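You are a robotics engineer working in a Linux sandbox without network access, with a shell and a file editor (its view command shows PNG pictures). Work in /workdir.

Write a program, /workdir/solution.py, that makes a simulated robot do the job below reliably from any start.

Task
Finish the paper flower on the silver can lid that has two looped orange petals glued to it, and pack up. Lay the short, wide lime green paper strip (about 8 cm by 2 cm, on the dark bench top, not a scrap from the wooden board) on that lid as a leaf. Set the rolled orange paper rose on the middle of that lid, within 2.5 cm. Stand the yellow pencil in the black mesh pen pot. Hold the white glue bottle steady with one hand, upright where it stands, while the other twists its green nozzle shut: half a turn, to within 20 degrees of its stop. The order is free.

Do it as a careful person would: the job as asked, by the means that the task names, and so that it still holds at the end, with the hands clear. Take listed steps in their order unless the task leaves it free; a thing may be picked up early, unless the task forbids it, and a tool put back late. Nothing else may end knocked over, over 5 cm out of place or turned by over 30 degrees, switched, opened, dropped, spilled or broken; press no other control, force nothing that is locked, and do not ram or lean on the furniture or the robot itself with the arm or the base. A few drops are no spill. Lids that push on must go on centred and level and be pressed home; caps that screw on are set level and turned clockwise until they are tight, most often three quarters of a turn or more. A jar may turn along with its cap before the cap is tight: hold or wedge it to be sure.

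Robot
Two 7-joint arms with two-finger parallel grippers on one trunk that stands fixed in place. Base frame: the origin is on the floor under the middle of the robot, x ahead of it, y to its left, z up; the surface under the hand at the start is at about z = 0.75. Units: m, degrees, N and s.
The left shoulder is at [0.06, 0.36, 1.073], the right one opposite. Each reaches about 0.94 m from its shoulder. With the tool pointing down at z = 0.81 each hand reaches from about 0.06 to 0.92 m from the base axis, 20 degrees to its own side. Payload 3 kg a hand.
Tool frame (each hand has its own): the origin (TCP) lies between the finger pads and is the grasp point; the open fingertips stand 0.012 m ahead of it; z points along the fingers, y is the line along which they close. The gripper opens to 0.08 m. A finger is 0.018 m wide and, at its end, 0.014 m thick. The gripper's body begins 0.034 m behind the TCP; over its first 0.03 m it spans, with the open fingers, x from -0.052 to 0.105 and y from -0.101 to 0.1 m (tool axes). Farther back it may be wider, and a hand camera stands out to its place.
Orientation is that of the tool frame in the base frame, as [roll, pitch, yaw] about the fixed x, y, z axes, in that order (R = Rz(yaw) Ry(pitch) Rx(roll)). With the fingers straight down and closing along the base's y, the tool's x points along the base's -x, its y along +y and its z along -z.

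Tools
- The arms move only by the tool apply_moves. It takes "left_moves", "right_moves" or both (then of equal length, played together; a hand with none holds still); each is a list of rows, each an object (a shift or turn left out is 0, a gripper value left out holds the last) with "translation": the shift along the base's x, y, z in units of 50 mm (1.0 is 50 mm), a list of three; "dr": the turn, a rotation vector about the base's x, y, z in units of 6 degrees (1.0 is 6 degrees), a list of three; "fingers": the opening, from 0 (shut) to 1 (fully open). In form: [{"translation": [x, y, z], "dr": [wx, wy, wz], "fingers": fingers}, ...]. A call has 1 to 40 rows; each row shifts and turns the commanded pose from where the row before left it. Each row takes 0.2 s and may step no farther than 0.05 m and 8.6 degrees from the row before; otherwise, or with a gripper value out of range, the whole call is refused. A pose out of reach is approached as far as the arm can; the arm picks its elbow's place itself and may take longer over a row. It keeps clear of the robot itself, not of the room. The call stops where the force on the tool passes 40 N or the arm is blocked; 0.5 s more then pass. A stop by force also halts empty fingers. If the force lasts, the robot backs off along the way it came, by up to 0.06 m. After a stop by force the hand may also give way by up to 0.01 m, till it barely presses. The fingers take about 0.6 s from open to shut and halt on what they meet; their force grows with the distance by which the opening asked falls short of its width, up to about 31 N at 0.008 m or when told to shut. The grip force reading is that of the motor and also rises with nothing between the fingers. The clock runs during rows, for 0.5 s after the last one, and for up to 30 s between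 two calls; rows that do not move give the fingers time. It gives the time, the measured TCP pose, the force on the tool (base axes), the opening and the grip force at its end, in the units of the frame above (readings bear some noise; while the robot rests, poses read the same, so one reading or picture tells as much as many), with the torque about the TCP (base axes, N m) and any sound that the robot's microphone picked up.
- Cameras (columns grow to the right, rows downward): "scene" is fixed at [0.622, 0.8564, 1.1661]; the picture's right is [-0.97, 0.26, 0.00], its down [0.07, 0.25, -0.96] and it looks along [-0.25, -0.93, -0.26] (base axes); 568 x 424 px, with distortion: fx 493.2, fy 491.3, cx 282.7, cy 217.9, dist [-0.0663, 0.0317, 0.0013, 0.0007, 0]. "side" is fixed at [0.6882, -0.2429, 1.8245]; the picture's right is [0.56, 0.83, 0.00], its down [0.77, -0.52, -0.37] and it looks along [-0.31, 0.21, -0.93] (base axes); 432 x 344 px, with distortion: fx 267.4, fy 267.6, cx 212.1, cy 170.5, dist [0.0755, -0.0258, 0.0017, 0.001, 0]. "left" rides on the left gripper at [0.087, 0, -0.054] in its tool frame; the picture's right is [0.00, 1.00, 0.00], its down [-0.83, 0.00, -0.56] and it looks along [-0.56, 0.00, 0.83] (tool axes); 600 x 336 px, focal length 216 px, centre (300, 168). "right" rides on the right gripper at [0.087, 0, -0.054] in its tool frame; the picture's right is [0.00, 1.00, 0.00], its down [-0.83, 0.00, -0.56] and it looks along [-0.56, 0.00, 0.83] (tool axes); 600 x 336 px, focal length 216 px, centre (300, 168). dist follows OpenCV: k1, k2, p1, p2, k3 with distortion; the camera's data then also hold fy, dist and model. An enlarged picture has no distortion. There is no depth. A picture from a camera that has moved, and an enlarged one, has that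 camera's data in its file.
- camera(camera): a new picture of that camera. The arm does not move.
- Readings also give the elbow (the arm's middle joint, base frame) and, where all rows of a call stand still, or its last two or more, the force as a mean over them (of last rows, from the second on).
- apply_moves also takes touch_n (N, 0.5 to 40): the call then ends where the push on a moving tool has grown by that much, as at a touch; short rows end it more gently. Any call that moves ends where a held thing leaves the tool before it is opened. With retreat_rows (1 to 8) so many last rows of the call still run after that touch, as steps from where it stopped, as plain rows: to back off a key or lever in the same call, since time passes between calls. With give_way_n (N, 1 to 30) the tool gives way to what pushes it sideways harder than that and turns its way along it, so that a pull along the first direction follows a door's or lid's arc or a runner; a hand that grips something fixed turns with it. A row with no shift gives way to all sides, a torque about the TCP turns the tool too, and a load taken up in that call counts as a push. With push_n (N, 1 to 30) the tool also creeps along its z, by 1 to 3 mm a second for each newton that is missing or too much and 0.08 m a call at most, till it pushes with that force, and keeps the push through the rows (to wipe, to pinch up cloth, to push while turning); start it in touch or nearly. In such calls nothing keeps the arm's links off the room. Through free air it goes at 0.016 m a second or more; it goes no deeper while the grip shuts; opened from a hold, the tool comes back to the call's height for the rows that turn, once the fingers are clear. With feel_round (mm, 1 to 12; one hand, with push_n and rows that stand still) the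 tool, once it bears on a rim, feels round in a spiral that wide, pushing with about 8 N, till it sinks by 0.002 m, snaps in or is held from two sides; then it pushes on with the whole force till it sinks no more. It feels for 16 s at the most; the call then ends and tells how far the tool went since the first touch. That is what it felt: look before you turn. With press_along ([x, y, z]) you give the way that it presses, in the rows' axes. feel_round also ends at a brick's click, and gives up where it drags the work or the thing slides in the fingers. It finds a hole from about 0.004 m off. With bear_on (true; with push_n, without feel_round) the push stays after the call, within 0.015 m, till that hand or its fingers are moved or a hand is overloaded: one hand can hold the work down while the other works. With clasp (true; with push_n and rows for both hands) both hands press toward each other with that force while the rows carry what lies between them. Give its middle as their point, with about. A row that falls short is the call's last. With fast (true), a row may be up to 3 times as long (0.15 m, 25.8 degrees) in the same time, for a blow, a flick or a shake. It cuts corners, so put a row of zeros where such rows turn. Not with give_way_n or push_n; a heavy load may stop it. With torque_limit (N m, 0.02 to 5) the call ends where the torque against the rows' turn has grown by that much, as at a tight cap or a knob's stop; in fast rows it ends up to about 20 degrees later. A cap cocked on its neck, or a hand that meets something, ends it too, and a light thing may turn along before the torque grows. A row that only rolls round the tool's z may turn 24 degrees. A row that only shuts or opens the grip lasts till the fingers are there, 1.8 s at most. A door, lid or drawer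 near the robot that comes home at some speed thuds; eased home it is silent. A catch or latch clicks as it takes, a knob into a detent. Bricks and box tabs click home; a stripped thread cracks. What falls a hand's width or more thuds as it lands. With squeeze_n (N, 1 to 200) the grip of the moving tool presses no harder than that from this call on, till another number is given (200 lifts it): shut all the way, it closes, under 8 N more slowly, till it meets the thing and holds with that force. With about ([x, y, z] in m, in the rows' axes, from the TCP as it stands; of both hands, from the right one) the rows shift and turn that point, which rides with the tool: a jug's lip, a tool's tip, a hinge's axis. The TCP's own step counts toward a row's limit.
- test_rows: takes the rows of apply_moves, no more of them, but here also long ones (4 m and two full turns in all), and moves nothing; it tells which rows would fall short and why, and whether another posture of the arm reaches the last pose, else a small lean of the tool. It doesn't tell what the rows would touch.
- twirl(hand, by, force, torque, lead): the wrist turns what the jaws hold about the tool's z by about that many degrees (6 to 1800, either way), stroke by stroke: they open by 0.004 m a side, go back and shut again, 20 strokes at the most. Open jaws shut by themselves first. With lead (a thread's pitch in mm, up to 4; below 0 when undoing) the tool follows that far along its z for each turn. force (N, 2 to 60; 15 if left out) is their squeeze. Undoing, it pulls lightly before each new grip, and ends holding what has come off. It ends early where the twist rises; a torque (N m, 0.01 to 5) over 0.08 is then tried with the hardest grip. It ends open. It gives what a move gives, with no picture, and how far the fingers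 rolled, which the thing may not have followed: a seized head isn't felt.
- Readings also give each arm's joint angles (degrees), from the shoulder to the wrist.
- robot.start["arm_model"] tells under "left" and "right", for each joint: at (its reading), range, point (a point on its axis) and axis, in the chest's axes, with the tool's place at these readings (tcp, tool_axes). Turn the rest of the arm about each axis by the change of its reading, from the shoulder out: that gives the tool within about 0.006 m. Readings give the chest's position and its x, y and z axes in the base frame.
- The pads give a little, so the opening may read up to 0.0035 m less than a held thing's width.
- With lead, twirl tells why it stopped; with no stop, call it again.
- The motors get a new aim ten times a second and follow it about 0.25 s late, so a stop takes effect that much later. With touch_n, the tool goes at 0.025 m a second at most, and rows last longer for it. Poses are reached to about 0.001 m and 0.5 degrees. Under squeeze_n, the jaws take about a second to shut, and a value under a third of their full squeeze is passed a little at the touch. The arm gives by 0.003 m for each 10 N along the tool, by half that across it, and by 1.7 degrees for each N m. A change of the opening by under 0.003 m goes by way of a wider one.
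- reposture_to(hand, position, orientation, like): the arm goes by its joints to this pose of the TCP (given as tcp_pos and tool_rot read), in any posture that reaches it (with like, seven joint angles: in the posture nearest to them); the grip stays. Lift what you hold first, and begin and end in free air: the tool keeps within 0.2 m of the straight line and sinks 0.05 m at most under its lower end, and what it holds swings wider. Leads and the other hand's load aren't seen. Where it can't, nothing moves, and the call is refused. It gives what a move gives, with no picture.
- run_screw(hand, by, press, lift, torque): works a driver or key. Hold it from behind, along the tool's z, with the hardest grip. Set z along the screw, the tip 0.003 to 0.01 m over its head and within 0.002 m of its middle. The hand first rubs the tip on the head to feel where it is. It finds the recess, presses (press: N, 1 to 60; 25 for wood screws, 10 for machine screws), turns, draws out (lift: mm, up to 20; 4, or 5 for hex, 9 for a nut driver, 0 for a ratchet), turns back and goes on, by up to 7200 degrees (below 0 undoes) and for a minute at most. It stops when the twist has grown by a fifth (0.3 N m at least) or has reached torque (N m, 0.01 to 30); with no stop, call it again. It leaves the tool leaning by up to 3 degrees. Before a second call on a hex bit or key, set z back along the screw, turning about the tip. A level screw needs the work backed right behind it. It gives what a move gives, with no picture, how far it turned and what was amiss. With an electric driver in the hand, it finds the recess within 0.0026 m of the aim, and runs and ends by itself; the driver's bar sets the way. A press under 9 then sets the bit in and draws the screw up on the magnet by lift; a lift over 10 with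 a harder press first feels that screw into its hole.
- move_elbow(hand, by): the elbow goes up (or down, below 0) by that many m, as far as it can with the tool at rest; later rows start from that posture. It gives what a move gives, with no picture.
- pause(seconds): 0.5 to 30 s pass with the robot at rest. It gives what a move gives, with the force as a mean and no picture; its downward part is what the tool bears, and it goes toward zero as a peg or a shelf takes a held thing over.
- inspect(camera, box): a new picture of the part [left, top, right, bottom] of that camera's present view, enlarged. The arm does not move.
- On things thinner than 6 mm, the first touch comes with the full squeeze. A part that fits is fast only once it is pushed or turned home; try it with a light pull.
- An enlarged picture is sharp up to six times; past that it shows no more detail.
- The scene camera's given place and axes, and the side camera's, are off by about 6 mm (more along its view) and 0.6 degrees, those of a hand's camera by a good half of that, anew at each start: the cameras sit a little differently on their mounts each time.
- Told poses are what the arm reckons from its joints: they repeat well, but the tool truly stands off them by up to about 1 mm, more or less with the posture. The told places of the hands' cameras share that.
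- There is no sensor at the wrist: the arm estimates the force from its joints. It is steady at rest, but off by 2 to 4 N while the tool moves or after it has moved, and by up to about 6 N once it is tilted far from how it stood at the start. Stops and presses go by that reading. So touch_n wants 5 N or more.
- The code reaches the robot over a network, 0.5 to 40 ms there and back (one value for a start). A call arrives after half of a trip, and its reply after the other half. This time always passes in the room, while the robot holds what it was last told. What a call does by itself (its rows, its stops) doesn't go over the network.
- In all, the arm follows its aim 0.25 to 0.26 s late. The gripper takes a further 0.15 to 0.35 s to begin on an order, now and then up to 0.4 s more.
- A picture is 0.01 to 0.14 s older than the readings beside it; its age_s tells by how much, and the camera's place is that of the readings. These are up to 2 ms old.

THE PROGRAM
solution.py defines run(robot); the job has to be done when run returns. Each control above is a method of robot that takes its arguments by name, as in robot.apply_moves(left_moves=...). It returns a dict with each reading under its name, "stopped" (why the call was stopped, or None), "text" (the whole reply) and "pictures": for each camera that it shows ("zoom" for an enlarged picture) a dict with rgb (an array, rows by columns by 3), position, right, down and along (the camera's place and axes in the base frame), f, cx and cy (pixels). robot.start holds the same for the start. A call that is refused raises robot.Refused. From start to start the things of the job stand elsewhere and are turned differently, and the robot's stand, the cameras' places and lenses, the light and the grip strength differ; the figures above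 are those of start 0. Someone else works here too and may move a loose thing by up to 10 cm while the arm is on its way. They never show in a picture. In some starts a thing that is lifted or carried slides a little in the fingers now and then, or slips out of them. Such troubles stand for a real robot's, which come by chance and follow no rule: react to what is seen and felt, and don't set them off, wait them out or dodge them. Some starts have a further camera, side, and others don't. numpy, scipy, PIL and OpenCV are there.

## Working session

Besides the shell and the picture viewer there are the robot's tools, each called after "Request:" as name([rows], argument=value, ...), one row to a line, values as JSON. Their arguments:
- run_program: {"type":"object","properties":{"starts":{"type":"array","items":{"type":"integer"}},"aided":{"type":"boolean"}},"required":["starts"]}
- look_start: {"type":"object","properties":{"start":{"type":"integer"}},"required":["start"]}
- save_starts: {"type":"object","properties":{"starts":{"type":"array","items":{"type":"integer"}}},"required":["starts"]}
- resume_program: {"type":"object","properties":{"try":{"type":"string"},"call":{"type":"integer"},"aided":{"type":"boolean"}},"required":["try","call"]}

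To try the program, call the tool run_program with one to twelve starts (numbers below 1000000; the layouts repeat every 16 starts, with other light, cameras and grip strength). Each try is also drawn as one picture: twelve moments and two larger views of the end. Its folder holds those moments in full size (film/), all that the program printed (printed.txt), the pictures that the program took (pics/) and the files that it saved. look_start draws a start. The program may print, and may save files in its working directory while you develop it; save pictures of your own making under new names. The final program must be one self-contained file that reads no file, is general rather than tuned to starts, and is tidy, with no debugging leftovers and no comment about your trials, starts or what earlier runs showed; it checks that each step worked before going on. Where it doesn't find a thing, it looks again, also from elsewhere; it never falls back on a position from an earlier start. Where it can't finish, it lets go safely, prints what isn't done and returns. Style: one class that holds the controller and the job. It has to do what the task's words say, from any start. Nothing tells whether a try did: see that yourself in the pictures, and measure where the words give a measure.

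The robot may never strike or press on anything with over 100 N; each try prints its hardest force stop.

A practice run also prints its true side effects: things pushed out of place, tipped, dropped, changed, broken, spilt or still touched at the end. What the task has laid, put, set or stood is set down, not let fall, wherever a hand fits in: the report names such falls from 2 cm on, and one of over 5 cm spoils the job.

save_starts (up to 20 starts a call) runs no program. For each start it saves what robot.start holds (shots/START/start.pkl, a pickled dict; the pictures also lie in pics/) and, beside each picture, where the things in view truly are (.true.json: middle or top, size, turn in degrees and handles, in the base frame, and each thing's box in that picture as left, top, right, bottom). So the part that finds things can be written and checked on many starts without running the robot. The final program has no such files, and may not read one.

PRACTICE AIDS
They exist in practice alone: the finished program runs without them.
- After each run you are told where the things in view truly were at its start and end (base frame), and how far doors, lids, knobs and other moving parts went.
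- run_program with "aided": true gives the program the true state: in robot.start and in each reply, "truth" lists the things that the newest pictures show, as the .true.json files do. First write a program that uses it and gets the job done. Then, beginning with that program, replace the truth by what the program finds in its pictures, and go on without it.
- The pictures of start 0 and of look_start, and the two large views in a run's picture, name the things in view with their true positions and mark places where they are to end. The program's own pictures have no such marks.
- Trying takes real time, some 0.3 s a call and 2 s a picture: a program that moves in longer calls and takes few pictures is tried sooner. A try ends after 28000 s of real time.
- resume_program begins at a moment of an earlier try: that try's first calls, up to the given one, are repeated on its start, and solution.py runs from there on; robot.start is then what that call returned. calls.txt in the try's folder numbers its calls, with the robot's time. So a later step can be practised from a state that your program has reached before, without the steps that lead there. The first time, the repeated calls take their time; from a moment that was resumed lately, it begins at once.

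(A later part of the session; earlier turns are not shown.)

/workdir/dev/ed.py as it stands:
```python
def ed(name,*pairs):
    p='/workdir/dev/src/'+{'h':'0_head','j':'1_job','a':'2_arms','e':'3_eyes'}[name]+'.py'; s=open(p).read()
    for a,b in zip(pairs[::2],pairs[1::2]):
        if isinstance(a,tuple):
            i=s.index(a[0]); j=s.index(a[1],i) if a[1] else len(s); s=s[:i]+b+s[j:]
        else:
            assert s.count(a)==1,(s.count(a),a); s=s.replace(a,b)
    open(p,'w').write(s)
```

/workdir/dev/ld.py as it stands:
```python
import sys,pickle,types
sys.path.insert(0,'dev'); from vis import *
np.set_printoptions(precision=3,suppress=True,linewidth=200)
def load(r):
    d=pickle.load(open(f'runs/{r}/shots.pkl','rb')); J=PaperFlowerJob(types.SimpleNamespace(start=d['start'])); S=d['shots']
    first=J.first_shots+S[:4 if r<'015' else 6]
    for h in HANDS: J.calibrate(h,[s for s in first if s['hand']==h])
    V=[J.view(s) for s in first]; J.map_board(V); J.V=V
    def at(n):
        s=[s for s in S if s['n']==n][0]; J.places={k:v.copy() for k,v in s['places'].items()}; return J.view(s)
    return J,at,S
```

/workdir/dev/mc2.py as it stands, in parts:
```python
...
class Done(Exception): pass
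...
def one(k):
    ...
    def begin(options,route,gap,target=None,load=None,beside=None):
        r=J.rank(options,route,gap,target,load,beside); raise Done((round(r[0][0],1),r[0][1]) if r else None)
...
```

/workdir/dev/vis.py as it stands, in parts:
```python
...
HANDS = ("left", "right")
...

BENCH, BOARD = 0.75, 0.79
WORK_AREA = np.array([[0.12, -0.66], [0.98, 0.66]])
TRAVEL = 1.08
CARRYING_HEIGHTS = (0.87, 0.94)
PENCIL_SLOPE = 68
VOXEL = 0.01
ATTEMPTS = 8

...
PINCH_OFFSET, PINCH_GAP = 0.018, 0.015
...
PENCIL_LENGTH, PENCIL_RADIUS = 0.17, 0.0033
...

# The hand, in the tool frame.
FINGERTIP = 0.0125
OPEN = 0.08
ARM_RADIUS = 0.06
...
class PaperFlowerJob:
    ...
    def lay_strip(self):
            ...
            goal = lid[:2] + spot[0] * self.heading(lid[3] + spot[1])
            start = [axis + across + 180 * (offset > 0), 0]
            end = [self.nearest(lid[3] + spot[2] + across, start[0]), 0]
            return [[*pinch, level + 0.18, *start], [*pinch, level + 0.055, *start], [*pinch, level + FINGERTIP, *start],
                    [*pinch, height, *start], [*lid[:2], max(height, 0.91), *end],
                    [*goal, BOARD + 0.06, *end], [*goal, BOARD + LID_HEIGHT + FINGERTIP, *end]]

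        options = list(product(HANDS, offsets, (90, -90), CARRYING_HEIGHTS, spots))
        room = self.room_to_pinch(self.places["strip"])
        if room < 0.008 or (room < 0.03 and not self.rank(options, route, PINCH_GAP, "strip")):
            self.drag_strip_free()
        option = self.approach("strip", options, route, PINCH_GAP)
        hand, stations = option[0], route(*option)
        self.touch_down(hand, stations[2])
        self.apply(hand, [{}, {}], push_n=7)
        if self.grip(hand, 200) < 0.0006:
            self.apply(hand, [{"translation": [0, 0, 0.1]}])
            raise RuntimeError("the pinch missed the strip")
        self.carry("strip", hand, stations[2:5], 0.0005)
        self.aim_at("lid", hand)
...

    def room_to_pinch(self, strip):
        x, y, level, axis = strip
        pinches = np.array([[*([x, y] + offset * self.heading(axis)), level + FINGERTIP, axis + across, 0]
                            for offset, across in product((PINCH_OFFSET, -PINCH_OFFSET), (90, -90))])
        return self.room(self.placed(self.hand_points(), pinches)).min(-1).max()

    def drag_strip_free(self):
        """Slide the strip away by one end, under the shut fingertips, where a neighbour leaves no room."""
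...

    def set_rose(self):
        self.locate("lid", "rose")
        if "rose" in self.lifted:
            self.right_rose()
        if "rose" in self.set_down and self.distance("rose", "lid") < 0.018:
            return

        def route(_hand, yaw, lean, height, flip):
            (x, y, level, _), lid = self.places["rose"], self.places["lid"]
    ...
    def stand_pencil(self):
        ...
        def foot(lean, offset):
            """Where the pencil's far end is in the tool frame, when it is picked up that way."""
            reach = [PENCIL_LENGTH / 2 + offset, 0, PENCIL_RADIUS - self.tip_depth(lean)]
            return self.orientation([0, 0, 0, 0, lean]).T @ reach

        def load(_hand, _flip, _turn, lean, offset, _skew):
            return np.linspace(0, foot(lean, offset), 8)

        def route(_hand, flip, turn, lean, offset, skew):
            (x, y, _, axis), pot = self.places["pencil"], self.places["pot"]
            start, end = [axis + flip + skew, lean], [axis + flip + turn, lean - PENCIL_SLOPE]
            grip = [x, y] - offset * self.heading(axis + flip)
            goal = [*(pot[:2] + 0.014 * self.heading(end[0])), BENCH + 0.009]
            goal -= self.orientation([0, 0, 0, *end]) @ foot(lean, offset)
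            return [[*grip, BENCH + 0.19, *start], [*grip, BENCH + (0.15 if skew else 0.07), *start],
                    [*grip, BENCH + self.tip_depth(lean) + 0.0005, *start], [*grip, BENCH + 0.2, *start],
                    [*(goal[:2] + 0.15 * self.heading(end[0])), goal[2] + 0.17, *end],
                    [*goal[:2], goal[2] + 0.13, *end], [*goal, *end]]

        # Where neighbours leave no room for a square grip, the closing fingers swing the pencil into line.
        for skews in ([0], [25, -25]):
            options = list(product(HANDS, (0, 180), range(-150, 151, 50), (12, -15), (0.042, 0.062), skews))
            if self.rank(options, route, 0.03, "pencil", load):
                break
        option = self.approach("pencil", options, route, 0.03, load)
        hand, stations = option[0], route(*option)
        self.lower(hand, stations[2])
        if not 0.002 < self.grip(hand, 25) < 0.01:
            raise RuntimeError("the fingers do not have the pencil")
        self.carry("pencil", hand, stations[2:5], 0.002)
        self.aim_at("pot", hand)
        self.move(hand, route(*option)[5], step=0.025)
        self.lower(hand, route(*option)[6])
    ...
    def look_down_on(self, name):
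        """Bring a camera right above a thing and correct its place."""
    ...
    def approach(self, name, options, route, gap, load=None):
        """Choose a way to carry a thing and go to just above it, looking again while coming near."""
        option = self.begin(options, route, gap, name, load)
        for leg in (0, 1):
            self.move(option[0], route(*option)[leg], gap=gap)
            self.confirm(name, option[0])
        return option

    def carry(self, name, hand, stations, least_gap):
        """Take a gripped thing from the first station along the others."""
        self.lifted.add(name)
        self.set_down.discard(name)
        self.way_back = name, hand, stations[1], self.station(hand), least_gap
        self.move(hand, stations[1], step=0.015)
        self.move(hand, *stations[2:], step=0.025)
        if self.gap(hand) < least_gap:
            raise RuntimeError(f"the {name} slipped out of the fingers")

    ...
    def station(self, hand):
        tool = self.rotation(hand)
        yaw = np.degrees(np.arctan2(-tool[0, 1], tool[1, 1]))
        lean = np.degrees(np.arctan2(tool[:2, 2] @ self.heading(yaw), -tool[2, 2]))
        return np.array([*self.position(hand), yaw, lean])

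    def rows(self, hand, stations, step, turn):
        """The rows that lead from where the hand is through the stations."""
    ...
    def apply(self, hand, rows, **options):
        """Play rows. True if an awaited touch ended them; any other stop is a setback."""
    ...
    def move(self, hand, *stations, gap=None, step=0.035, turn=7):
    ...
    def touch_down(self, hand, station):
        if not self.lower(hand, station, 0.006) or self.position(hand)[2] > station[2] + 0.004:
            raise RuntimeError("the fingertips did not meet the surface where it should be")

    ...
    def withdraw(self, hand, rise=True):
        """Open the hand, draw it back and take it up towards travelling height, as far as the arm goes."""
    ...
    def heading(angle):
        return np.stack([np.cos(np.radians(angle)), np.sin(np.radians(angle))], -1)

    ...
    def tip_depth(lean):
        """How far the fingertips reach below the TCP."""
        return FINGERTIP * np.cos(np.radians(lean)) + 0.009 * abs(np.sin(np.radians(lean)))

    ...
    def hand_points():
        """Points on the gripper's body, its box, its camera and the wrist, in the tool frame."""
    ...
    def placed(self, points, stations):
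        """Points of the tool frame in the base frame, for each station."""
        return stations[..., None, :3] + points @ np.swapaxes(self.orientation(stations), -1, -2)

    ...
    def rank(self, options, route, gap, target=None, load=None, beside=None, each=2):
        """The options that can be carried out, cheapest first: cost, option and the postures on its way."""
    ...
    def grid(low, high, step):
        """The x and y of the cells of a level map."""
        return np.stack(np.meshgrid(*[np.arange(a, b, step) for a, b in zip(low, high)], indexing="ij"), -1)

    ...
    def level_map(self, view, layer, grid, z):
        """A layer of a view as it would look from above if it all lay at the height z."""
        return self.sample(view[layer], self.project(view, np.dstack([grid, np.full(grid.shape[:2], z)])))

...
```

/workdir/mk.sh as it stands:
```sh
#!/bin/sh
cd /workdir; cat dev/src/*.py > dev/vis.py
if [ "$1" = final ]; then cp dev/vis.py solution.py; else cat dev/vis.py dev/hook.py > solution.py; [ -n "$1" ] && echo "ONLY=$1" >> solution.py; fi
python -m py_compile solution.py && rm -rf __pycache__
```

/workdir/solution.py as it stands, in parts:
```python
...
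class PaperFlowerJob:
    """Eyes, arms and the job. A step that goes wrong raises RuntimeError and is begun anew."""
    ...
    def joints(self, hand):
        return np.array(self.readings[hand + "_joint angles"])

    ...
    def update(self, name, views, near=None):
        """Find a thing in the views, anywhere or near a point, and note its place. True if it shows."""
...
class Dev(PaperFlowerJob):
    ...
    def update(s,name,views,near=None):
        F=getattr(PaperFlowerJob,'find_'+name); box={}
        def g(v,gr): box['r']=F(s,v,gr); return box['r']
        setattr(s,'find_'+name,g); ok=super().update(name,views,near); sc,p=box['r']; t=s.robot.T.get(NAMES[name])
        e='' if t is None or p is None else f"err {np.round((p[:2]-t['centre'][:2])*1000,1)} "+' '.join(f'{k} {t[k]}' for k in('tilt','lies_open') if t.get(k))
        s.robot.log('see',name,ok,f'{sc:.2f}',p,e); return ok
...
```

```bash
cd /workdir && for s in 133 135; do echo $s; cut -c1-170 runs/031_start$s/log.txt | tail -n +9; done; grep -h "grip\|lower" runs/031_start1{29,30,34}/log.txt | cut -c1-120
```

```text
133
[18 t21] see bottle True 0.91 [ 0.522 -0.022  0.75   0.   ] err [ 0. -1.] 
[21 t36] begin pencil ('left', 0, 150, 12, 0.062, 25) [  25    3   27  112    2   77 -163] cost (1.5, 93)
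[23 t37] see pencil True 0.98 [  0.35   -0.004   0.75  121.233] err [0.8 1.3] 
[25 t39] see pencil True 0.98 [  0.35   -0.003   0.75  121.323] err [0.5 1.9] 
[27 t44] lower False dz 0.0 gap 0.0302 [-0.8, 0.4, 0.9]
[28 t46] grip left 0.0 19.7 [  0.381  -0.056   0.765 146.4    12.   ] [-0.4, 0.5, 1.0]
[28 t46] SETBACK RuntimeError: the fingers do not have the pencil ['attempt', 'stand_pencil']
[34 t62] begin pencil ('right', 0, -150, 12, 0.062, 25) [  22  -17   16  134   17   67 -117] cost (1.8, 86)
[36 t63] see pencil True 1.00 [ 0.333  0.107  0.75  97.687] err [2.  2.7] tilt 62
[36 t63] SETBACK RuntimeError: the pencil has moved ['attempt', 'stand_pencil', 'approach', 'confirm']
[40 t73] begin pencil ('right', 0, -150, 12, 0.062, -25) [ 21 -18  32 136  18  49 -31] cost (1.8, 41)
[42 t75] see pencil True 0.98 [ 0.331  0.106  0.75  97.615] err [-0.1  1.9] tilt 62
[44 t76] see pencil True 0.98 [ 0.331  0.106  0.75  97.577] err [-0.2  2.4] tilt 62
[46 t81] lower False dz -0.5 gap 0.0304 [1.1, -0.5, 0.4]
[47 t83] grip right 0.0054 26.9 [ 0.34   0.045  0.767 72.379 12.   ] [-0.4, -0.8, 5.3]
[50 t91] see pot True 0.72 [0.424 0.151 0.75  0.   ] err [-1. -1.] 
[53 t98] lower False dz -0.0 gap 0.0051 [-0.4, -1.1, -0.5]
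[59 t107] begin None ('left', 330) [ 13  -2  17 117   0  79  -1] cost (0.4, 48)
[61 t109] see pot True 0.80 [0.427 0.152 0.75  0.   ] err [2. 0.] 
[65 t112] end cpu 16
135
[18 t20] see bottle True 0.88 [0.612 0.008 0.75  0.   ] err [-1. -1.] 
[21 t34] begin pencil ('left', 180, 50, 12, 0.062, -25) [ 36   4  22 113  12  63 -91] cost (1.6, 77)
[23 t35] see pencil True 0.96 [ 0.306 -0.19   0.75  59.925] err [-2.3 -0.9] 
[25 t36] see pencil True 0.95 [ 0.306 -0.189  0.75  59.844] err [-1.5 -0.5] 
[27 t41] lower False dz -0.2 gap 0.0304 [0.8, -0.7, -0.6]
[28 t43] grip left 0.0 5.4 [   0.338   -0.136    0.767 -144.858   12.   ] [-0.9, 1.2, 6.5]
[28 t43] SETBACK RuntimeError: the fingers do not have the pencil ['attempt', 'stand_pencil']
[34 t57] begin pencil ('left', 180, 50, 12, 0.062, 25) [  6  -3  53 122  12  51 -43] cost (1.6, 87)
[36 t59] see pencil True 0.84 [ 0.276 -0.177  0.75  34.148] err [1.9 3.4] tilt 1
[36 t59] SETBACK RuntimeError: the pencil has moved ['attempt', 'stand_pencil', 'approach', 'confirm']
[40 t70] begin pencil ('left', 180, 100, 12, 0.062, -25) [  20    7   41  110    7   69 -113] cost (1.6, 103)
[42 t72] see pencil True 0.99 [ 0.27  -0.181  0.75  33.995] err [-4.3 -1.4] tilt 1
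[44 t73] see pencil True 0.97 [ 0.271 -0.181  0.75  33.953] err [-3.3 -0.9] tilt 1
[46 t78] lower False dz 0.4 gap 0.0301 [0.0, 0.2, 0.9]
[47 t80] grip left 0.0051 23.8 [   0.322   -0.147    0.765 -170.9     12.   ] [0.0, -0.1, 0.3]
[50 t88] see pot True 1.24 [0.353 0.194 0.75  0.   ] err [-1. -1.] 
[55 t97] lower True dz 4.2 gap 0.0054 [1.4, -2.4, 1.1]
[60 t102] begin None ('left', 330) [ 14 -16  14 132   3  78  -4] cost (0.5, 42)
[62 t104] see pot True 0.89 [0.353 0.193 0.75  0.   ] err [-1. -2.] 
[66 t106] end cpu 17
[27 t43] lower False dz -0.2 gap 0.0303 [-0.6, -1.5, 1.7]
[28 t44] grip left 0.0054 26.5 [  0.494   0.178   0.764 157.821  12.3  ] [-0.1, -1.9, 0.6]
[34 t60] lower False dz 0.3 gap 0.0054 [0.6, 0.5, 3.6]
[27 t43] lower False dz 0.1 gap 0.0301 [1.2, 0.3, 1.9]
[28 t44] grip left 0.0054 24.7 [  0.233  -0.016   0.765 -25.48   11.8  ] [1.5, 0.5, 1.3]
[34 t58] lower False dz -0.2 gap 0.0053 [1.9, -0.8, 2.7]
[27 t41] lower False dz 0.1 gap 0.0305 [1.6, -1.9, 1.9]
[28 t43] grip left 0.0053 24.3 [  0.243  -0.037   0.766 -71.479  12.2  ] [1.9, -1.1, 4.6]
[34 t56] lower True dz 1.3 gap 0.0053 [2.2, 2.2, 0.7]
```

```bash
cd /workdir && python - <<'E'
exec(open('dev/ed.py').read())
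ed('j',
('        def load(_hand, _flip, _turn, lean, offset, _skew):','            goal = [*(pot[:2] + 0.014'),
'''        def load(_hand, _flip, _turn, lean, offset):
            return np.linspace(0, foot(lean, offset), 8)

        def route(_hand, flip, turn, lean, offset):
            (x, y, _, axis), pot = self.places["pencil"], self.places["pot"]
            start, end = [axis + flip, lean], [axis + flip + turn, lean - PENCIL_SLOPE]
            grip = [x, y] - offset * self.heading(start[0])
''',
'(0.15 if skew else 0.07)','0.07',
('        # Where neighbours leave no room for a square grip','        option = self.approach("pencil"'),
'''        options = list(product(HANDS, (0, 180), range(-150, 151, 50), (12, -15), (0.042, 0.062)))
        room = self.room_to_grip("pencil", self.places["pencil"])
        if room < 0.03 and not self.rank(options, route, 0.03, "pencil", load):
            self.drag_free("pencil", 0.06, 2 * PENCIL_RADIUS, (0,))
''',
'''        room = self.room_to_pinch(self.places["strip"])
''','''        room = self.room_to_grip("strip", self.places["strip"])
''',
'            self.drag_strip_free()\n','            self.drag_free("strip", 0.03, 0.0, (0, -40, 40))\n',
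('    def room_to_pinch(self, strip):','    def set_rose(self):'),'',
'''    def carry(self, name, hand, stations, least_gap):
''','''    def room_to_grip(self, name, place):
        """The room that the hand has in its best grip on the strip or the pencil, if that lay at the place."""
        x, y, level, axis = place
        grips = np.array([[*([x, y] + offset * self.heading(axis)), level + FINGERTIP, axis + turn, 0]
                          for offset, turn in GRIPS[name]])
        return self.room(self.placed(self.hand_points(), grips)).min(-1).max()

    def drag_free(self, name, reach, thickness, swings):
        """Slide a thing away by one end, under the shut fingertips, where a neighbour leaves no room."""
        def route(_hand, end, swing, yaw, lean):
            x, y, level, axis = self.places[name]
            press = [x, y] + reach * self.heading(axis + end)
            goal = press + DRAG * self.heading(axis + end + swing)
            z = level + thickness + self.tip_depth(lean)
            return [[*press, z + 0.17, yaw, lean], [*press, z + 0.05, yaw, lean], [*press, z, yaw, lean],
                    [*goal, z, yaw, lean], [*goal, z + 0.17, yaw, lean]]

        place = self.places[name]
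        pulls = [(end, swing) for end, swing in product((0, 180), swings)
                 if self.room_to_grip(name, place + [*(DRAG * self.heading(place[3] + end + swing)), 0, 0]) > 0.02]
        options = [(hand, *pull, yaw, lean)
                   for hand, pull, yaw, lean in product(HANDS, pulls, range(0, 360, 30), (0, 25))]
        option = self.begin(options, route, 0.0, name)
        hand, stations = option[0], route(*option)
        self.move(hand, *stations[:2], gap=0.0)
        self.touch_down(hand, stations[2])
        goal = [*stations[3][:2], *self.station(hand)[2:]]
        self.apply(hand, self.rows(hand, [goal], 0.006, 5), push_n=4, press_along=[0, 0, -1])
        self.move(hand, stations[4])
        self.withdraw(hand)
        self.places[name][:2] += np.subtract(stations[3], stations[2])[:2]
        self.look_down_on(name)
        if self.room_to_grip(name, self.places[name]) < 0.008:
            raise RuntimeError(f"the {name} is still hemmed in")

    def carry(self, name, hand, stations, least_gap):
''')
ed('h','''PENCIL_SLOPE = 68
''','''PENCIL_SLOPE = 68
DRAG = 0.11
''','''
# The hand, in the tool frame.
''','''# Grips on the things that lie flat: how far along from the middle, and the hand's turn against them.
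GRIPS = {"strip": list(product((PINCH_OFFSET, -PINCH_OFFSET), (90, -90))), "pencil": [(-0.062, 0), (0.062, 180)]}

# The hand, in the tool frame.
''')
E
./mk.sh "('pencil',)"; export OMP_NUM_THREADS=1 OPENBLAS_NUM_THREADS=1 && time python dev/mc2.py 160 stand_pencil
```

```text
stand_pencil none 1 [65] cost [ 2.5   4.72 21.5 ]
    65 {'strip': [0.43, -0.25, 178.0], 'pencil': [0.36, -0.02, 78.94], 'pot': [0.42, -0.06, 0.0], 'bottle': [0.29, 0.07, 27.18]}
115.83654856681824
real	1m56.323s
user	3m39.047s
sys	0m0.257s
```

Request:
resume_program(try="028_start86", call=102, aided=true)

```text
start 86: the program ran to its end; ended at 289 s after 92 calls; force stops 1, the hardest at 40 N; side effects: pencil was dropped, not set down; picture: runs/032_start86/film.png
truly, at the start (base frame, m): paper strip middle [0.43, -0.25, 0.75], its own corners [[0.389, -0.239, 0.75], [0.388, -0.259, 0.75], [0.471, -0.261, 0.75], [0.472, -0.242, 0.75]], 100% lying open; can lid with two petals middle [0.709, -0.169, 0.791], turned -90.0 degrees; paper rose middle [0.649, -0.075, 0.801], turned -8.0 degrees; pencil middle [0.274, -0.07, 0.753], turned 134.0 degrees; pen pot middle [0.314, 0.097, 0.799], turned 135.0 degrees; glue bottle middle [0.497, 0.008, 0.808], turned -107.0 degrees; glue nozzle middle [0.497, 0.008, 0.879], turned to 180.0 degrees (shut 0.0, open 180.0); glue gun switch middle [0.621, 0.395, 0.907], slid to 0.0 (shut 0.0, open 0.012); hot glue stick middle [0.581, 0.388, 0.884], slid to 0.0 (shut 0.0, open 0.044); glue gun trigger middle [0.666, 0.403, 0.849], slid to -0.0 (shut 0.0, open 0.01); glue gun middle [0.671, 0.404, 0.838], turned 10.0 degrees; glue bottle collar middle [0.497, 0.008, 0.861], turned -107.0 degrees; tassel stand middle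 [0.722, 0.117, 0.838], turned -90.0 degrees; paper scrap middle [0.674, 0.15, 0.79], its own corners [[0.664, 0.156, 0.79], [0.669, 0.144, 0.79], [0.679, 0.136, 0.79], [0.683, 0.162, 0.79]], 100% lying open; paper scrap middle [0.692, 0.125, 0.79], its own corners [[0.684, 0.161, 0.79], [0.673, 0.091, 0.79], [0.698, 0.083, 0.79], [0.714, 0.167, 0.79]], 100% lying open; paper petal middle [0.744, -0.144, 0.801], its own corners [[0.725, -0.144, 0.792], [0.734, -0.161, 0.793], [0.762, -0.144, 0.804], [0.753, -0.128, 0.804]], 100% lying open
truly, at the end (base frame, m): paper strip middle [0.43, -0.25, 0.75], its own corners [[0.389, -0.239, 0.75], [0.388, -0.259, 0.75], [0.471, -0.261, 0.75], [0.472, -0.242, 0.75]], 100% lying open; can lid with two petals middle [0.709, -0.169, 0.791], turned -90.0 degrees; paper rose middle [0.649, -0.075, 0.801], turned -8.0 degrees; pencil middle [0.299, 0.094, 0.825], turned 16.0 degrees; pen pot middle [0.314, 0.097, 0.799], turned 135.0 degrees; glue bottle middle [0.497, 0.008, 0.808], turned -107.0 degrees; glue nozzle middle [0.497, 0.008, 0.879], turned to 180.0 degrees (shut 0.0, open 180.0); glue bottle collar middle [0.497, 0.008, 0.861], turned -107.0 degrees; paper scrap middle [0.674, 0.15, 0.79], its own corners [[0.664, 0.156, 0.79], [0.669, 0.144, 0.79], [0.679, 0.136, 0.79], [0.683, 0.162, 0.79]], 100% lying open; hot glue stick middle [0.581, 0.388, 0.884], slid to 0.0 (shut 0.0, open 0.044); paper scrap middle [0.692, 0.125, 0.79], its own corners [[0.684, 0.161, 0.79], [0.673, 0.091, 0.79], [0.698, 0.083, 0.79], [0.714, 0.167, 0.79]], 100% lying open; tassel stand middle [0.722, 0.117, 0.838], turned -90.0 degrees; paper sheet middle [0.633, -0.099, 0.75], its own corners [[0.616, -0.062, 0.75], [0.598, -0.139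, 0.75], [0.652, -0.12, 0.75], [0.666, -0.074, 0.75]], 100% lying open; wiping cloth middle [0.699, 0.203, 0.751], its own corners [[0.626, 0.267, 0.752], [0.641, 0.13, 0.752], [0.768, 0.139, 0.751], [0.753, 0.277, 0.752]], 100% lying open; glue gun middle [0.671, 0.404, 0.838], turned 10.0 degrees; paper scrap middle [0.768, 0.156, 0.79], its own corners [[0.763, 0.176, 0.79], [0.76, 0.141, 0.79], [0.773, 0.13, 0.79], [0.778, 0.178, 0.79]], 100% lying open
truly, parts that move: glue nozzle turns from 0 (shut) to 180 (open) degrees: 180 at the start, 180 to 180 on the way, 180 at the end; glue gun switch slides from 0 (shut) to 12 (open) mm: 0 at the start, 0 to 0 on the way, 0 at the end; hot glue stick slides from 0 (shut) to 44 (open) mm: 0 at the start, 0 to 0 on the way, 0 at the end; glue gun trigger slides from 0 (shut) to 10 (open) mm: -0 at the start, -0 to -0 on the way, -0 at the end
Could not yet stand the pencil in the pot: the pencil is still hemmed in
Could not yet stand the pencil in the pot: stopped in row 14 (left hand): the force on the tool passed its limit at 40 N (the readings are from after the stop); the commanded pose is now the measured one
All done.
```

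```bash
cd /workdir && cut -c1-200 runs/032_start86/log.txt | tail -n +7; cat runs/032_start86/calls.txt | sed -n 120,165p | tr '\n' ';'
```

```text
[18 t161] see pencil True 0.98 [   0.381   -0.001    0.75  -161.026] err [ 1.2 -2.1] tilt 58
[18 t161] see pot True 1.25 [0.312 0.094 0.75  0.   ] err [-2. -3.] 
[18 t161] see bottle True 0.82 [0.496 0.006 0.75  0.   ] err [-1. -2.] 
[20 t171] begin pencil ('right', 0, 0, 60, 0) [-29 -61  63 135  52  87 -50] cost (2.2, 23)
[23 t176] lower True dz -0.3 gap 0.0 [0.8, 0.8, 1.6]
[28 t186] begin None ('right', 30) [ 15 -10  33 125  10  78  14] cost (0.5, 44)
[30 t188] see pencil True 0.98 [   0.372   -0.002    0.75  -162.518] err [ 0.2 -1.1] tilt 62
[33 t191] begin None ('right', 330) [  7  -7  28 124  17  69  58] cost (0.5, 48)
[35 t192] see pencil True 0.98 [   0.372    0.       0.75  -162.225] err [-0.3  1.1] tilt 62
[35 t192] SETBACK RuntimeError: the pencil is still hemmed in ['attempt', 'stand_pencil', 'drag_free']
[39 t202] begin pencil ('left', 0, 0, 120, 0) [  44  -16   12  135    4   61 -187] cost (1.2, 21)
[42 t208] lower True dz -0.3 gap 0.0 [-0.2, -0.7, 0.0]
[43 t211] STOP apply_moves stopped in row 14 (left hand): the force on the tool passed its limit at 40 N (the readings are from after the stop); the commanded pose is now the measured one
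[43 t211] SETBACK RuntimeError: stopped in row 14 (left hand): the force on the tool passed its limit at 40 N (the readings are from after the stop); the commanded pose is now the measured one ['attem
[47 t222] begin pencil ('left', 0, 0, 60, 0) [-16 -40  63 132  36  72  87] cost (1.7, 23)
[50 t228] lower True dz -0.3 gap 0.0 [0.0, 0.8, 0.3]
[55 t239] begin None ('left', 330) [ 21   0  35 115   6  78  24] cost (0.5, 43)
[57 t240] see pencil True 0.97 [   0.327   -0.016    0.75  -159.858] err [0.1 0.6] tilt 58
[61 t247] begin None ('right', 0) [ 17  -6  24 122  12  75  37] cost (0.5, 48)
[63 t249] see pencil True 0.98 [   0.327   -0.017    0.75  -160.59 ] err [-0.5  0.3] tilt 58
[67 t257] begin pencil ('left', 180, 0, 12, 0.042) [-13 -51  65 135  37  69  50] cost (2.8, 41)
[69 t258] see pencil True 0.98 [   0.329   -0.016    0.75  -160.108] err [1.5 0.7] tilt 58
[71 t260] see pencil True 0.97 [   0.327   -0.017    0.75  -159.935] err [0.  0.3] tilt 58
[73 t262] lower False dz 0.9 gap 0.0304 [-0.5, -0.3, -0.4]
[74 t265] grip left 0.0054 22.3 [ 0.288 -0.03   0.766 19.958 12.1  ] [-0.5, -0.6, 2.3]
[77 t271] see pot True 0.96 [0.313 0.097 0.75  0.   ] err [-1.  0.] 
[80 t278] lower False dz 1.1 gap 0.0054 [-2.1, -1.0, -1.1]
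[85 t285] begin None ('left', 300) [ 28 -12  20 128   1  77 -13] cost (0.5, 44)
[87 t286] see pot True 0.84 [0.312 0.097 0.75  0.   ] err [-2.  0.] 
[91 t289] end cpu 11
120 161.3 s apply_moves;121 161.3 s camera;122 170.6 s reposture_to;123 170.6 s test_rows;124 172.9 s apply_moves;125 174.2 s apply_moves;126 176.4 s apply_moves;127 180.7 s apply_moves;128 182.4 s apply_moves;129 183.9 s apply_moves;130 186.3 s reposture_to;131 186.3 s test_rows;132 187.7 s apply_moves;133 187.7 s camera;134 189.2 s apply_moves;135 190.9 s reposture_to;136 190.9 s test_rows;137 192.2 s apply_moves;138 192.2 s camera;139 193.6 s apply_moves;140 195.7 s reposture_to;141 201.7 s reposture_to;142 201.7 s test_rows;143 204.0 s apply_moves;144 205.3 s apply_moves;145 207.8 s apply_moves;146 211.1 s apply_moves;147 213.7 s apply_moves;148 218.6 s reposture_to;149 222.3 s reposture_to;150 222.3 s test_rows;151 224.6 s apply_moves;152 225.9 s apply_moves;153 228.4 s apply_moves;154 232.7 s apply_moves;155 234.4 s apply_moves;156 235.9 s apply_moves;157 238.6 s reposture_to;158 238.6 s test_rows;159 239.9 s apply_moves;160 239.9 s camera;161 241.4 s apply_moves;162 244.2 s reposture_to;163 246.9 s reposture_to;164 246.9 s test_rows;165 248.9 s apply_moves;
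```

View /workdir/runs/032_start86/film.png

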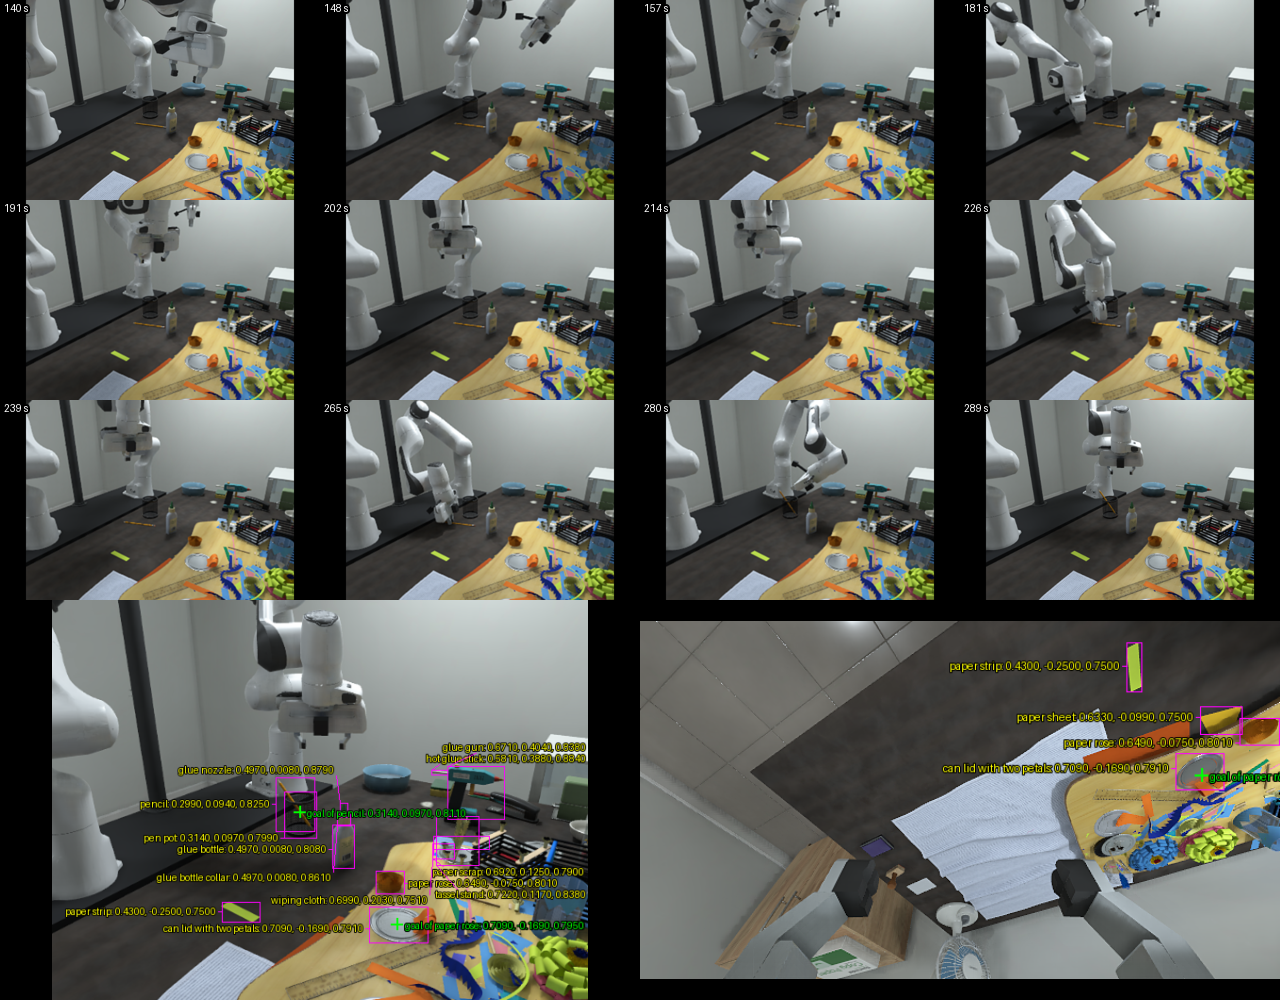

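```bash
cd /workdir && cat > /tmp/pl.py <<'E'
exec(open('dev/ld.py').read())
J,at,S=load('032_start86')
out=[]
for n,z in ((30,0.75),(35,0.75),(57,0.75)):
    v=at(n); g=J.grid([0.05,-0.25],[0.45,0.25],0.001)
    im=J.level_map(v,'rgb',g,z); im=np.clip(im.astype(float)*2,0,255).astype(np.uint8)
    for x in (0.15,0.2,0.25): im[int((x-0.05)*1000),::6]=(255,0,0)
    out.append(im[...,::-1]); print(v['position'])
cv2.imwrite('/tmp/a.png',np.hstack(out))
E
python /tmp/pl.py; sed -n 23p runs/032_start86/log.txt | cut -c1-600; grep -n "STOP" runs/032_start86/log.txt
```

```text
[ 0.281 -0.038  1.072]
[ 0.373 -0.006  1.071]
[ 0.266 -0.031  1.076]
[55 t239] begin None ('left', 330) [ 21   0  35 115   6  78  24] cost (0.5, 43)
19:[43 t211] STOP apply_moves stopped in row 14 (left hand): the force on the tool passed its limit at 40 N (the readings are from after the stop); the commanded pose is now the measured one
```

View /tmp/a.png

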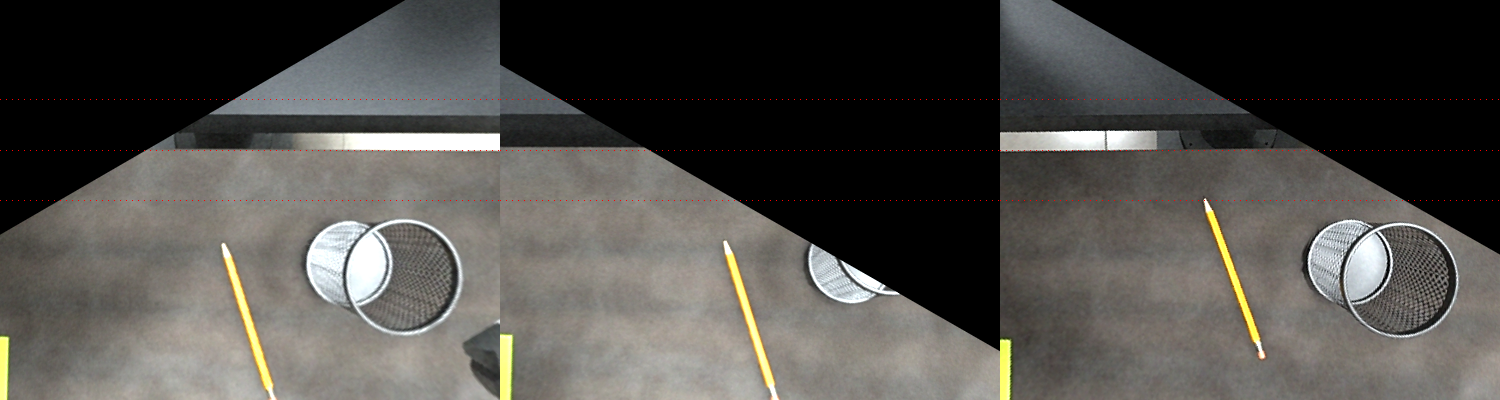

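```bash
cd /workdir && ./mk.sh && cat >> solution.py <<'E'
def run(robot):
    for h in HANDS:
        if h not in robot.start['pictures']: robot.start['pictures'][h]=robot.camera(camera=h)['pictures'][h]
    J=PaperFlowerJob(robot); h='left'
    goal=J.station(h)+[*(0.11*J.heading(-162.2)),0,0,0]
    rows=J.rows(h,[goal],0.006,5); print(J.station(h),J.joints(h))
    for a,b in ((0,8),(8,10),(10,12),(12,13),(13,14),(14,15),(15,19)):
        r=robot.apply_moves(left_moves=rows[a:b],push_n=4,press_along=[0,0,-1]); J.readings.update(r)
        print(b,J.station(h),r['left_wrist_force'],r['left_torque'],J.joints(h),r['left_elbow'],r['stopped'])
E
```

```text
(no output)
```

Request:
resume_program(try="032_start86", call=145)

```text
start 86: the program ran to its end; ended at 215 s after 9 calls; force stops 1, the hardest at 40 N; side effects: pencil was dropped, not set down; picture: runs/033_start86/film.png
truly, at the start (base frame, m): paper strip middle [0.43, -0.25, 0.75], its own corners [[0.389, -0.239, 0.75], [0.388, -0.259, 0.75], [0.471, -0.261, 0.75], [0.472, -0.242, 0.75]], 100% lying open; can lid with two petals middle [0.709, -0.169, 0.791], turned -90.0 degrees; paper rose middle [0.649, -0.075, 0.801], turned -8.0 degrees; pencil middle [0.274, -0.07, 0.753], turned 134.0 degrees; pen pot middle [0.314, 0.097, 0.799], turned 135.0 degrees; glue bottle middle [0.497, 0.008, 0.808], turned -107.0 degrees; glue nozzle middle [0.497, 0.008, 0.879], turned to 180.0 degrees (shut 0.0, open 180.0); glue gun switch middle [0.621, 0.395, 0.907], slid to 0.0 (shut 0.0, open 0.012); hot glue stick middle [0.581, 0.388, 0.884], slid to 0.0 (shut 0.0, open 0.044); glue gun trigger middle [0.666, 0.403, 0.849], slid to -0.0 (shut 0.0, open 0.01); glue gun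 middle [0.671, 0.404, 0.838], turned 10.0 degrees; glue bottle collar middle [0.497, 0.008, 0.861], turned -107.0 degrees; tassel stand middle [0.722, 0.117, 0.838], turned -90.0 degrees; paper scrap middle [0.674, 0.15, 0.79], its own corners [[0.664, 0.156, 0.79], [0.669, 0.144, 0.79], [0.679, 0.136, 0.79], [0.683, 0.162, 0.79]], 100% lying open; paper scrap middle [0.692, 0.125, 0.79], its own corners [[0.684, 0.161, 0.79], [0.673, 0.091, 0.79], [0.698, 0.083, 0.79], [0.714, 0.167, 0.79]], 100% lying open; paper petal middle [0.744, -0.144, 0.801], its own corners [[0.725, -0.144, 0.792], [0.734, -0.161, 0.793], [0.762, -0.144, 0.804], [0.753, -0.128, 0.804]], 100% lying open
truly, at the end (base frame, m): paper strip middle [0.43, -0.25, 0.75], its own corners [[0.389, -0.239, 0.75], [0.388, -0.259, 0.75], [0.471, -0.261, 0.75], [0.472, -0.242, 0.75]], 100% lying open; can lid with two petals middle [0.709, -0.169, 0.791], turned -90.0 degrees; paper rose middle [0.649, -0.075, 0.801], turned -8.0 degrees; pencil middle [0.351, -0.007, 0.753], turned 20.0 degrees; pen pot middle [0.314, 0.097, 0.799], turned 135.0 degrees; glue bottle middle [0.497, 0.008, 0.808], turned -107.0 degrees; glue nozzle middle [0.497, 0.008, 0.879], turned to 180.0 degrees (shut 0.0, open 180.0); glue bottle collar middle [0.497, 0.008, 0.861], turned -107.0 degrees; paper sheet middle [0.633, -0.099, 0.75], its own corners [[0.616, -0.062, 0.75], [0.598, -0.139, 0.75], [0.652, -0.12, 0.75], [0.666, -0.074, 0.75]], 100% lying open
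truly, parts that move: glue nozzle turns from 0 (shut) to 180 (open) degrees: 180 at the start, 180 to 180 on the way, 180 at the end; glue gun switch slides from 0 (shut) to 12 (open) mm: 0 at the start, 0 to 0 on the way, 0 at the end; hot glue stick slides from 0 (shut) to 44 (open) mm: 0 at the start, 0 to 0 on the way, 0 at the end; glue gun trigger slides from 0 (shut) to 10 (open) mm: -0 at the start, -0 to -0 on the way, -0 at the end
[  0.315  -0.019   0.769 120.001   0.3  ] [  45.6   23.7    8.   143.   -12.9   14.1 -174.5]
8 [  0.287  -0.028   0.769 119.6     0.1  ] [-0.5, -0.8, 0.0] [0.1, -0.09, 0.06] [  49.2   23.     7.8  144.4  -14.2   13.2 -170.1] [0.1811, 0.202, 1.332] stopped in row 7 (left hand): the force on the tool passed its limit at 40 N (the readings are from after the stop); the commanded pose is now the measured one
10 [  0.276  -0.032   0.768 119.601  -0.1  ] [1.7, 0.2, 3.6] [0.14, 0.03, 0.06] [  50.9   23.     7.5  144.8  -14.7   12.7 -168.2] [0.1768, 0.1991, 1.3319] None
12 [  0.264  -0.035   0.766 119.6     0.1  ] [0.5, -1.4, -0.4] [0.11, 0.1, 0.09] [  52.2   23.1    7.7  145.1  -15.    12.4 -166.5] [0.174, 0.196, 1.332] None
13 [  0.259  -0.037   0.765 119.6    -0.   ] [0.3, -0.8, 0.3] [0.01, 0.15, 0.09] [  52.9   23.3    7.6  145.2  -15.2   12.2 -165.7] [0.1719, 0.1938, 1.3311] None
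14 [  0.254  -0.039   0.763 119.6     0.1  ] [0.6, -0.8, 0.2] [0.02, 0.12, 0.1] [  53.6   23.5    7.5  145.2  -15.4   11.9 -164.8] [0.171, 0.192, 1.33] None
15 [  0.248  -0.041   0.762 119.6    -0.   ] [-0.8, 1.6, 3.7] [0.04, 0.19, 0.17] [  54.5   23.7    7.4  145.3  -15.6   11.7 -163.8] [0.169, 0.1898, 1.33] None
19 [  0.227  -0.048   0.762 119.6    -0.   ] [2.0, 0.2, 2.5] [0.09, 0.12, 0.1] [  57.1   23.5    7.5  145.6  -16.1   11.4 -160.6] [0.1601, 0.185, 1.3301] None
```

```bash
cd /workdir && python - <<'E'
exec(open('dev/ed.py').read())
ed('j',
('        options = list(product(HANDS, (0, 180), range(-150, 151, 50), (12, -15)','        option = self.approach("pencil"'),
'''        for leans in ((12, -15), (27, -32)):  # the second pair is for where a neighbour is in the way
            options = list(product(HANDS, (0, 180), range(-150, 151, 50), leans, (0.042, 0.062)))
            if self.rank(options, route, 0.03, "pencil", load):
                break
''',
'''        room = self.room_to_grip("strip", self.places["strip"])
''','''        room = self.room_to_pinch(self.places["strip"])
''',
'            self.drag_free("strip", 0.03, 0.0, (0, -40, 40))\n','            self.drag_strip_free()\n',
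('    def room_to_grip(self, name, place):','    def carry(self, name'),'',
'    def set_rose(self):','''    def room_to_pinch(self, strip):
        x, y, level, axis = strip
        pinches = np.array([[*([x, y] + offset * self.heading(axis)), level + FINGERTIP, axis + across, 0]
                            for offset, across in product((PINCH_OFFSET, -PINCH_OFFSET), (90, -90))])
        return self.room(self.placed(self.hand_points(), pinches)).min(-1).max()

    def drag_strip_free(self):
        """Slide the strip away by one end, under the shut fingertips, where a neighbour leaves no room."""
        def pull(end, swing):
            return 0.11 * self.heading(self.places["strip"][3] + end + swing)

        def route(_hand, end, swing, yaw, lean):
            x, y, level, axis = self.places["strip"]
            press = [x, y] + 0.03 * self.heading(axis + end)
            goal = press + pull(end, swing)
            z = level + self.tip_depth(lean)
            return [[*press, z + 0.17, yaw, lean], [*press, z + 0.05, yaw, lean], [*press, z, yaw, lean],
                    [*goal, z, yaw, lean], [*goal, z + 0.17, yaw, lean]]

        goals = {way: self.places["strip"] + [*pull(*way), 0, 0] for way in product((0, 180), (0, -40, 40))}
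        ways = [way for way, goal in goals.items() if goal[0] > BENCH_EDGE + 0.05 and self.room_to_pinch(goal) > 0.02]
        options = [(hand, *way, yaw, lean) for hand, way, yaw, lean in product(HANDS, ways, range(0, 360, 30), (0, 25))]
        option = self.begin(options, route, 0.0, "strip")
        hand, stations = option[0], route(*option)
        self.move(hand, *stations[:2], gap=0.0)
        self.touch_down(hand, stations[2])
        goal = [*stations[3][:2], *self.station(hand)[2:]]
        self.apply(hand, self.rows(hand, [goal], 0.006, 5), push_n=4, press_along=[0, 0, -1])
        self.move(hand, stations[4])
        self.withdraw(hand)
        self.places["strip"] = goals[option[1:3]]
        self.look_down_on("strip")
        if self.room_to_pinch(self.places["strip"]) < 0.008:
            raise RuntimeError("the strip is still hemmed in")

    def set_rose(self):''')
ed('h','''DRAG = 0.11
''','',('# Grips on the things that lie flat','# The hand, in the tool frame.'),'',
'''BENCH, BOARD = 0.75, 0.79
''','''BENCH, BOARD = 0.75, 0.79
BENCH_EDGE = 0.2
''')
E
./mk.sh "('pencil',)"; export OMP_NUM_THREADS=1 OPENBLAS_NUM_THREADS=1 && time python dev/mc2.py 160 stand_pencil
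python - <<'E'
import sys; sys.argv=['x','1','stand_pencil']; __name__='m'
exec(open('dev/mc2.py').read())
L=layout(0); L.update(pencil=np.array([0.381,0.001,0.75,18.]),pot=np.array([0.313,0.096,0.75,0]),bottle=np.array([0.497,0.008,0.75,-107]))
layout=lambda k:L
print(one(0))
E
```

```text
stand_pencil none 3 [6, 65, 95] cost [2.5 4.7 8.3]
    6 {'strip': [0.43, -0.2, 178.0], 'pencil': [0.45, -0.13, 45.35], 'pot': [0.43, -0.03, 0.0], 'bottle': [0.32, -0.12, 75.3]}
    65 {'strip': [0.43, -0.25, 178.0], 'pencil': [0.36, -0.02, 78.94], 'pot': [0.42, -0.06, 0.0], 'bottle': [0.29, 0.07, 27.18]}
    95 {'strip': [0.43, -0.2, 178.0], 'pencil': [0.41, -0.06, 147.92], 'pot': [0.37, 0.04, 0.0], 'bottle': [0.48, -0.02, 71.45]}
152.35179924964905
(0, {'stand_pencil': None})
real	2m32.784s
user	5m0.210s
sys	0m0.206s
```

```bash
cd /workdir && ./mk.sh "('pencil',)" && sed -i 's/for leans in ((12, -15), (27, -32)):/for leans in (((27,), (-32,))[int(self.robot.start["left_tcp_pos"][0] * 1e4) % 2], (12, -15)):/' solution.py && grep -n "for leans" solution.py
```

```text
376:        for leans in (((27,), (-32,))[int(self.robot.start["left_tcp_pos"][0] * 1e4) % 2], (12, -15)):  # the second pair is for where a neighbour is in the way
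```

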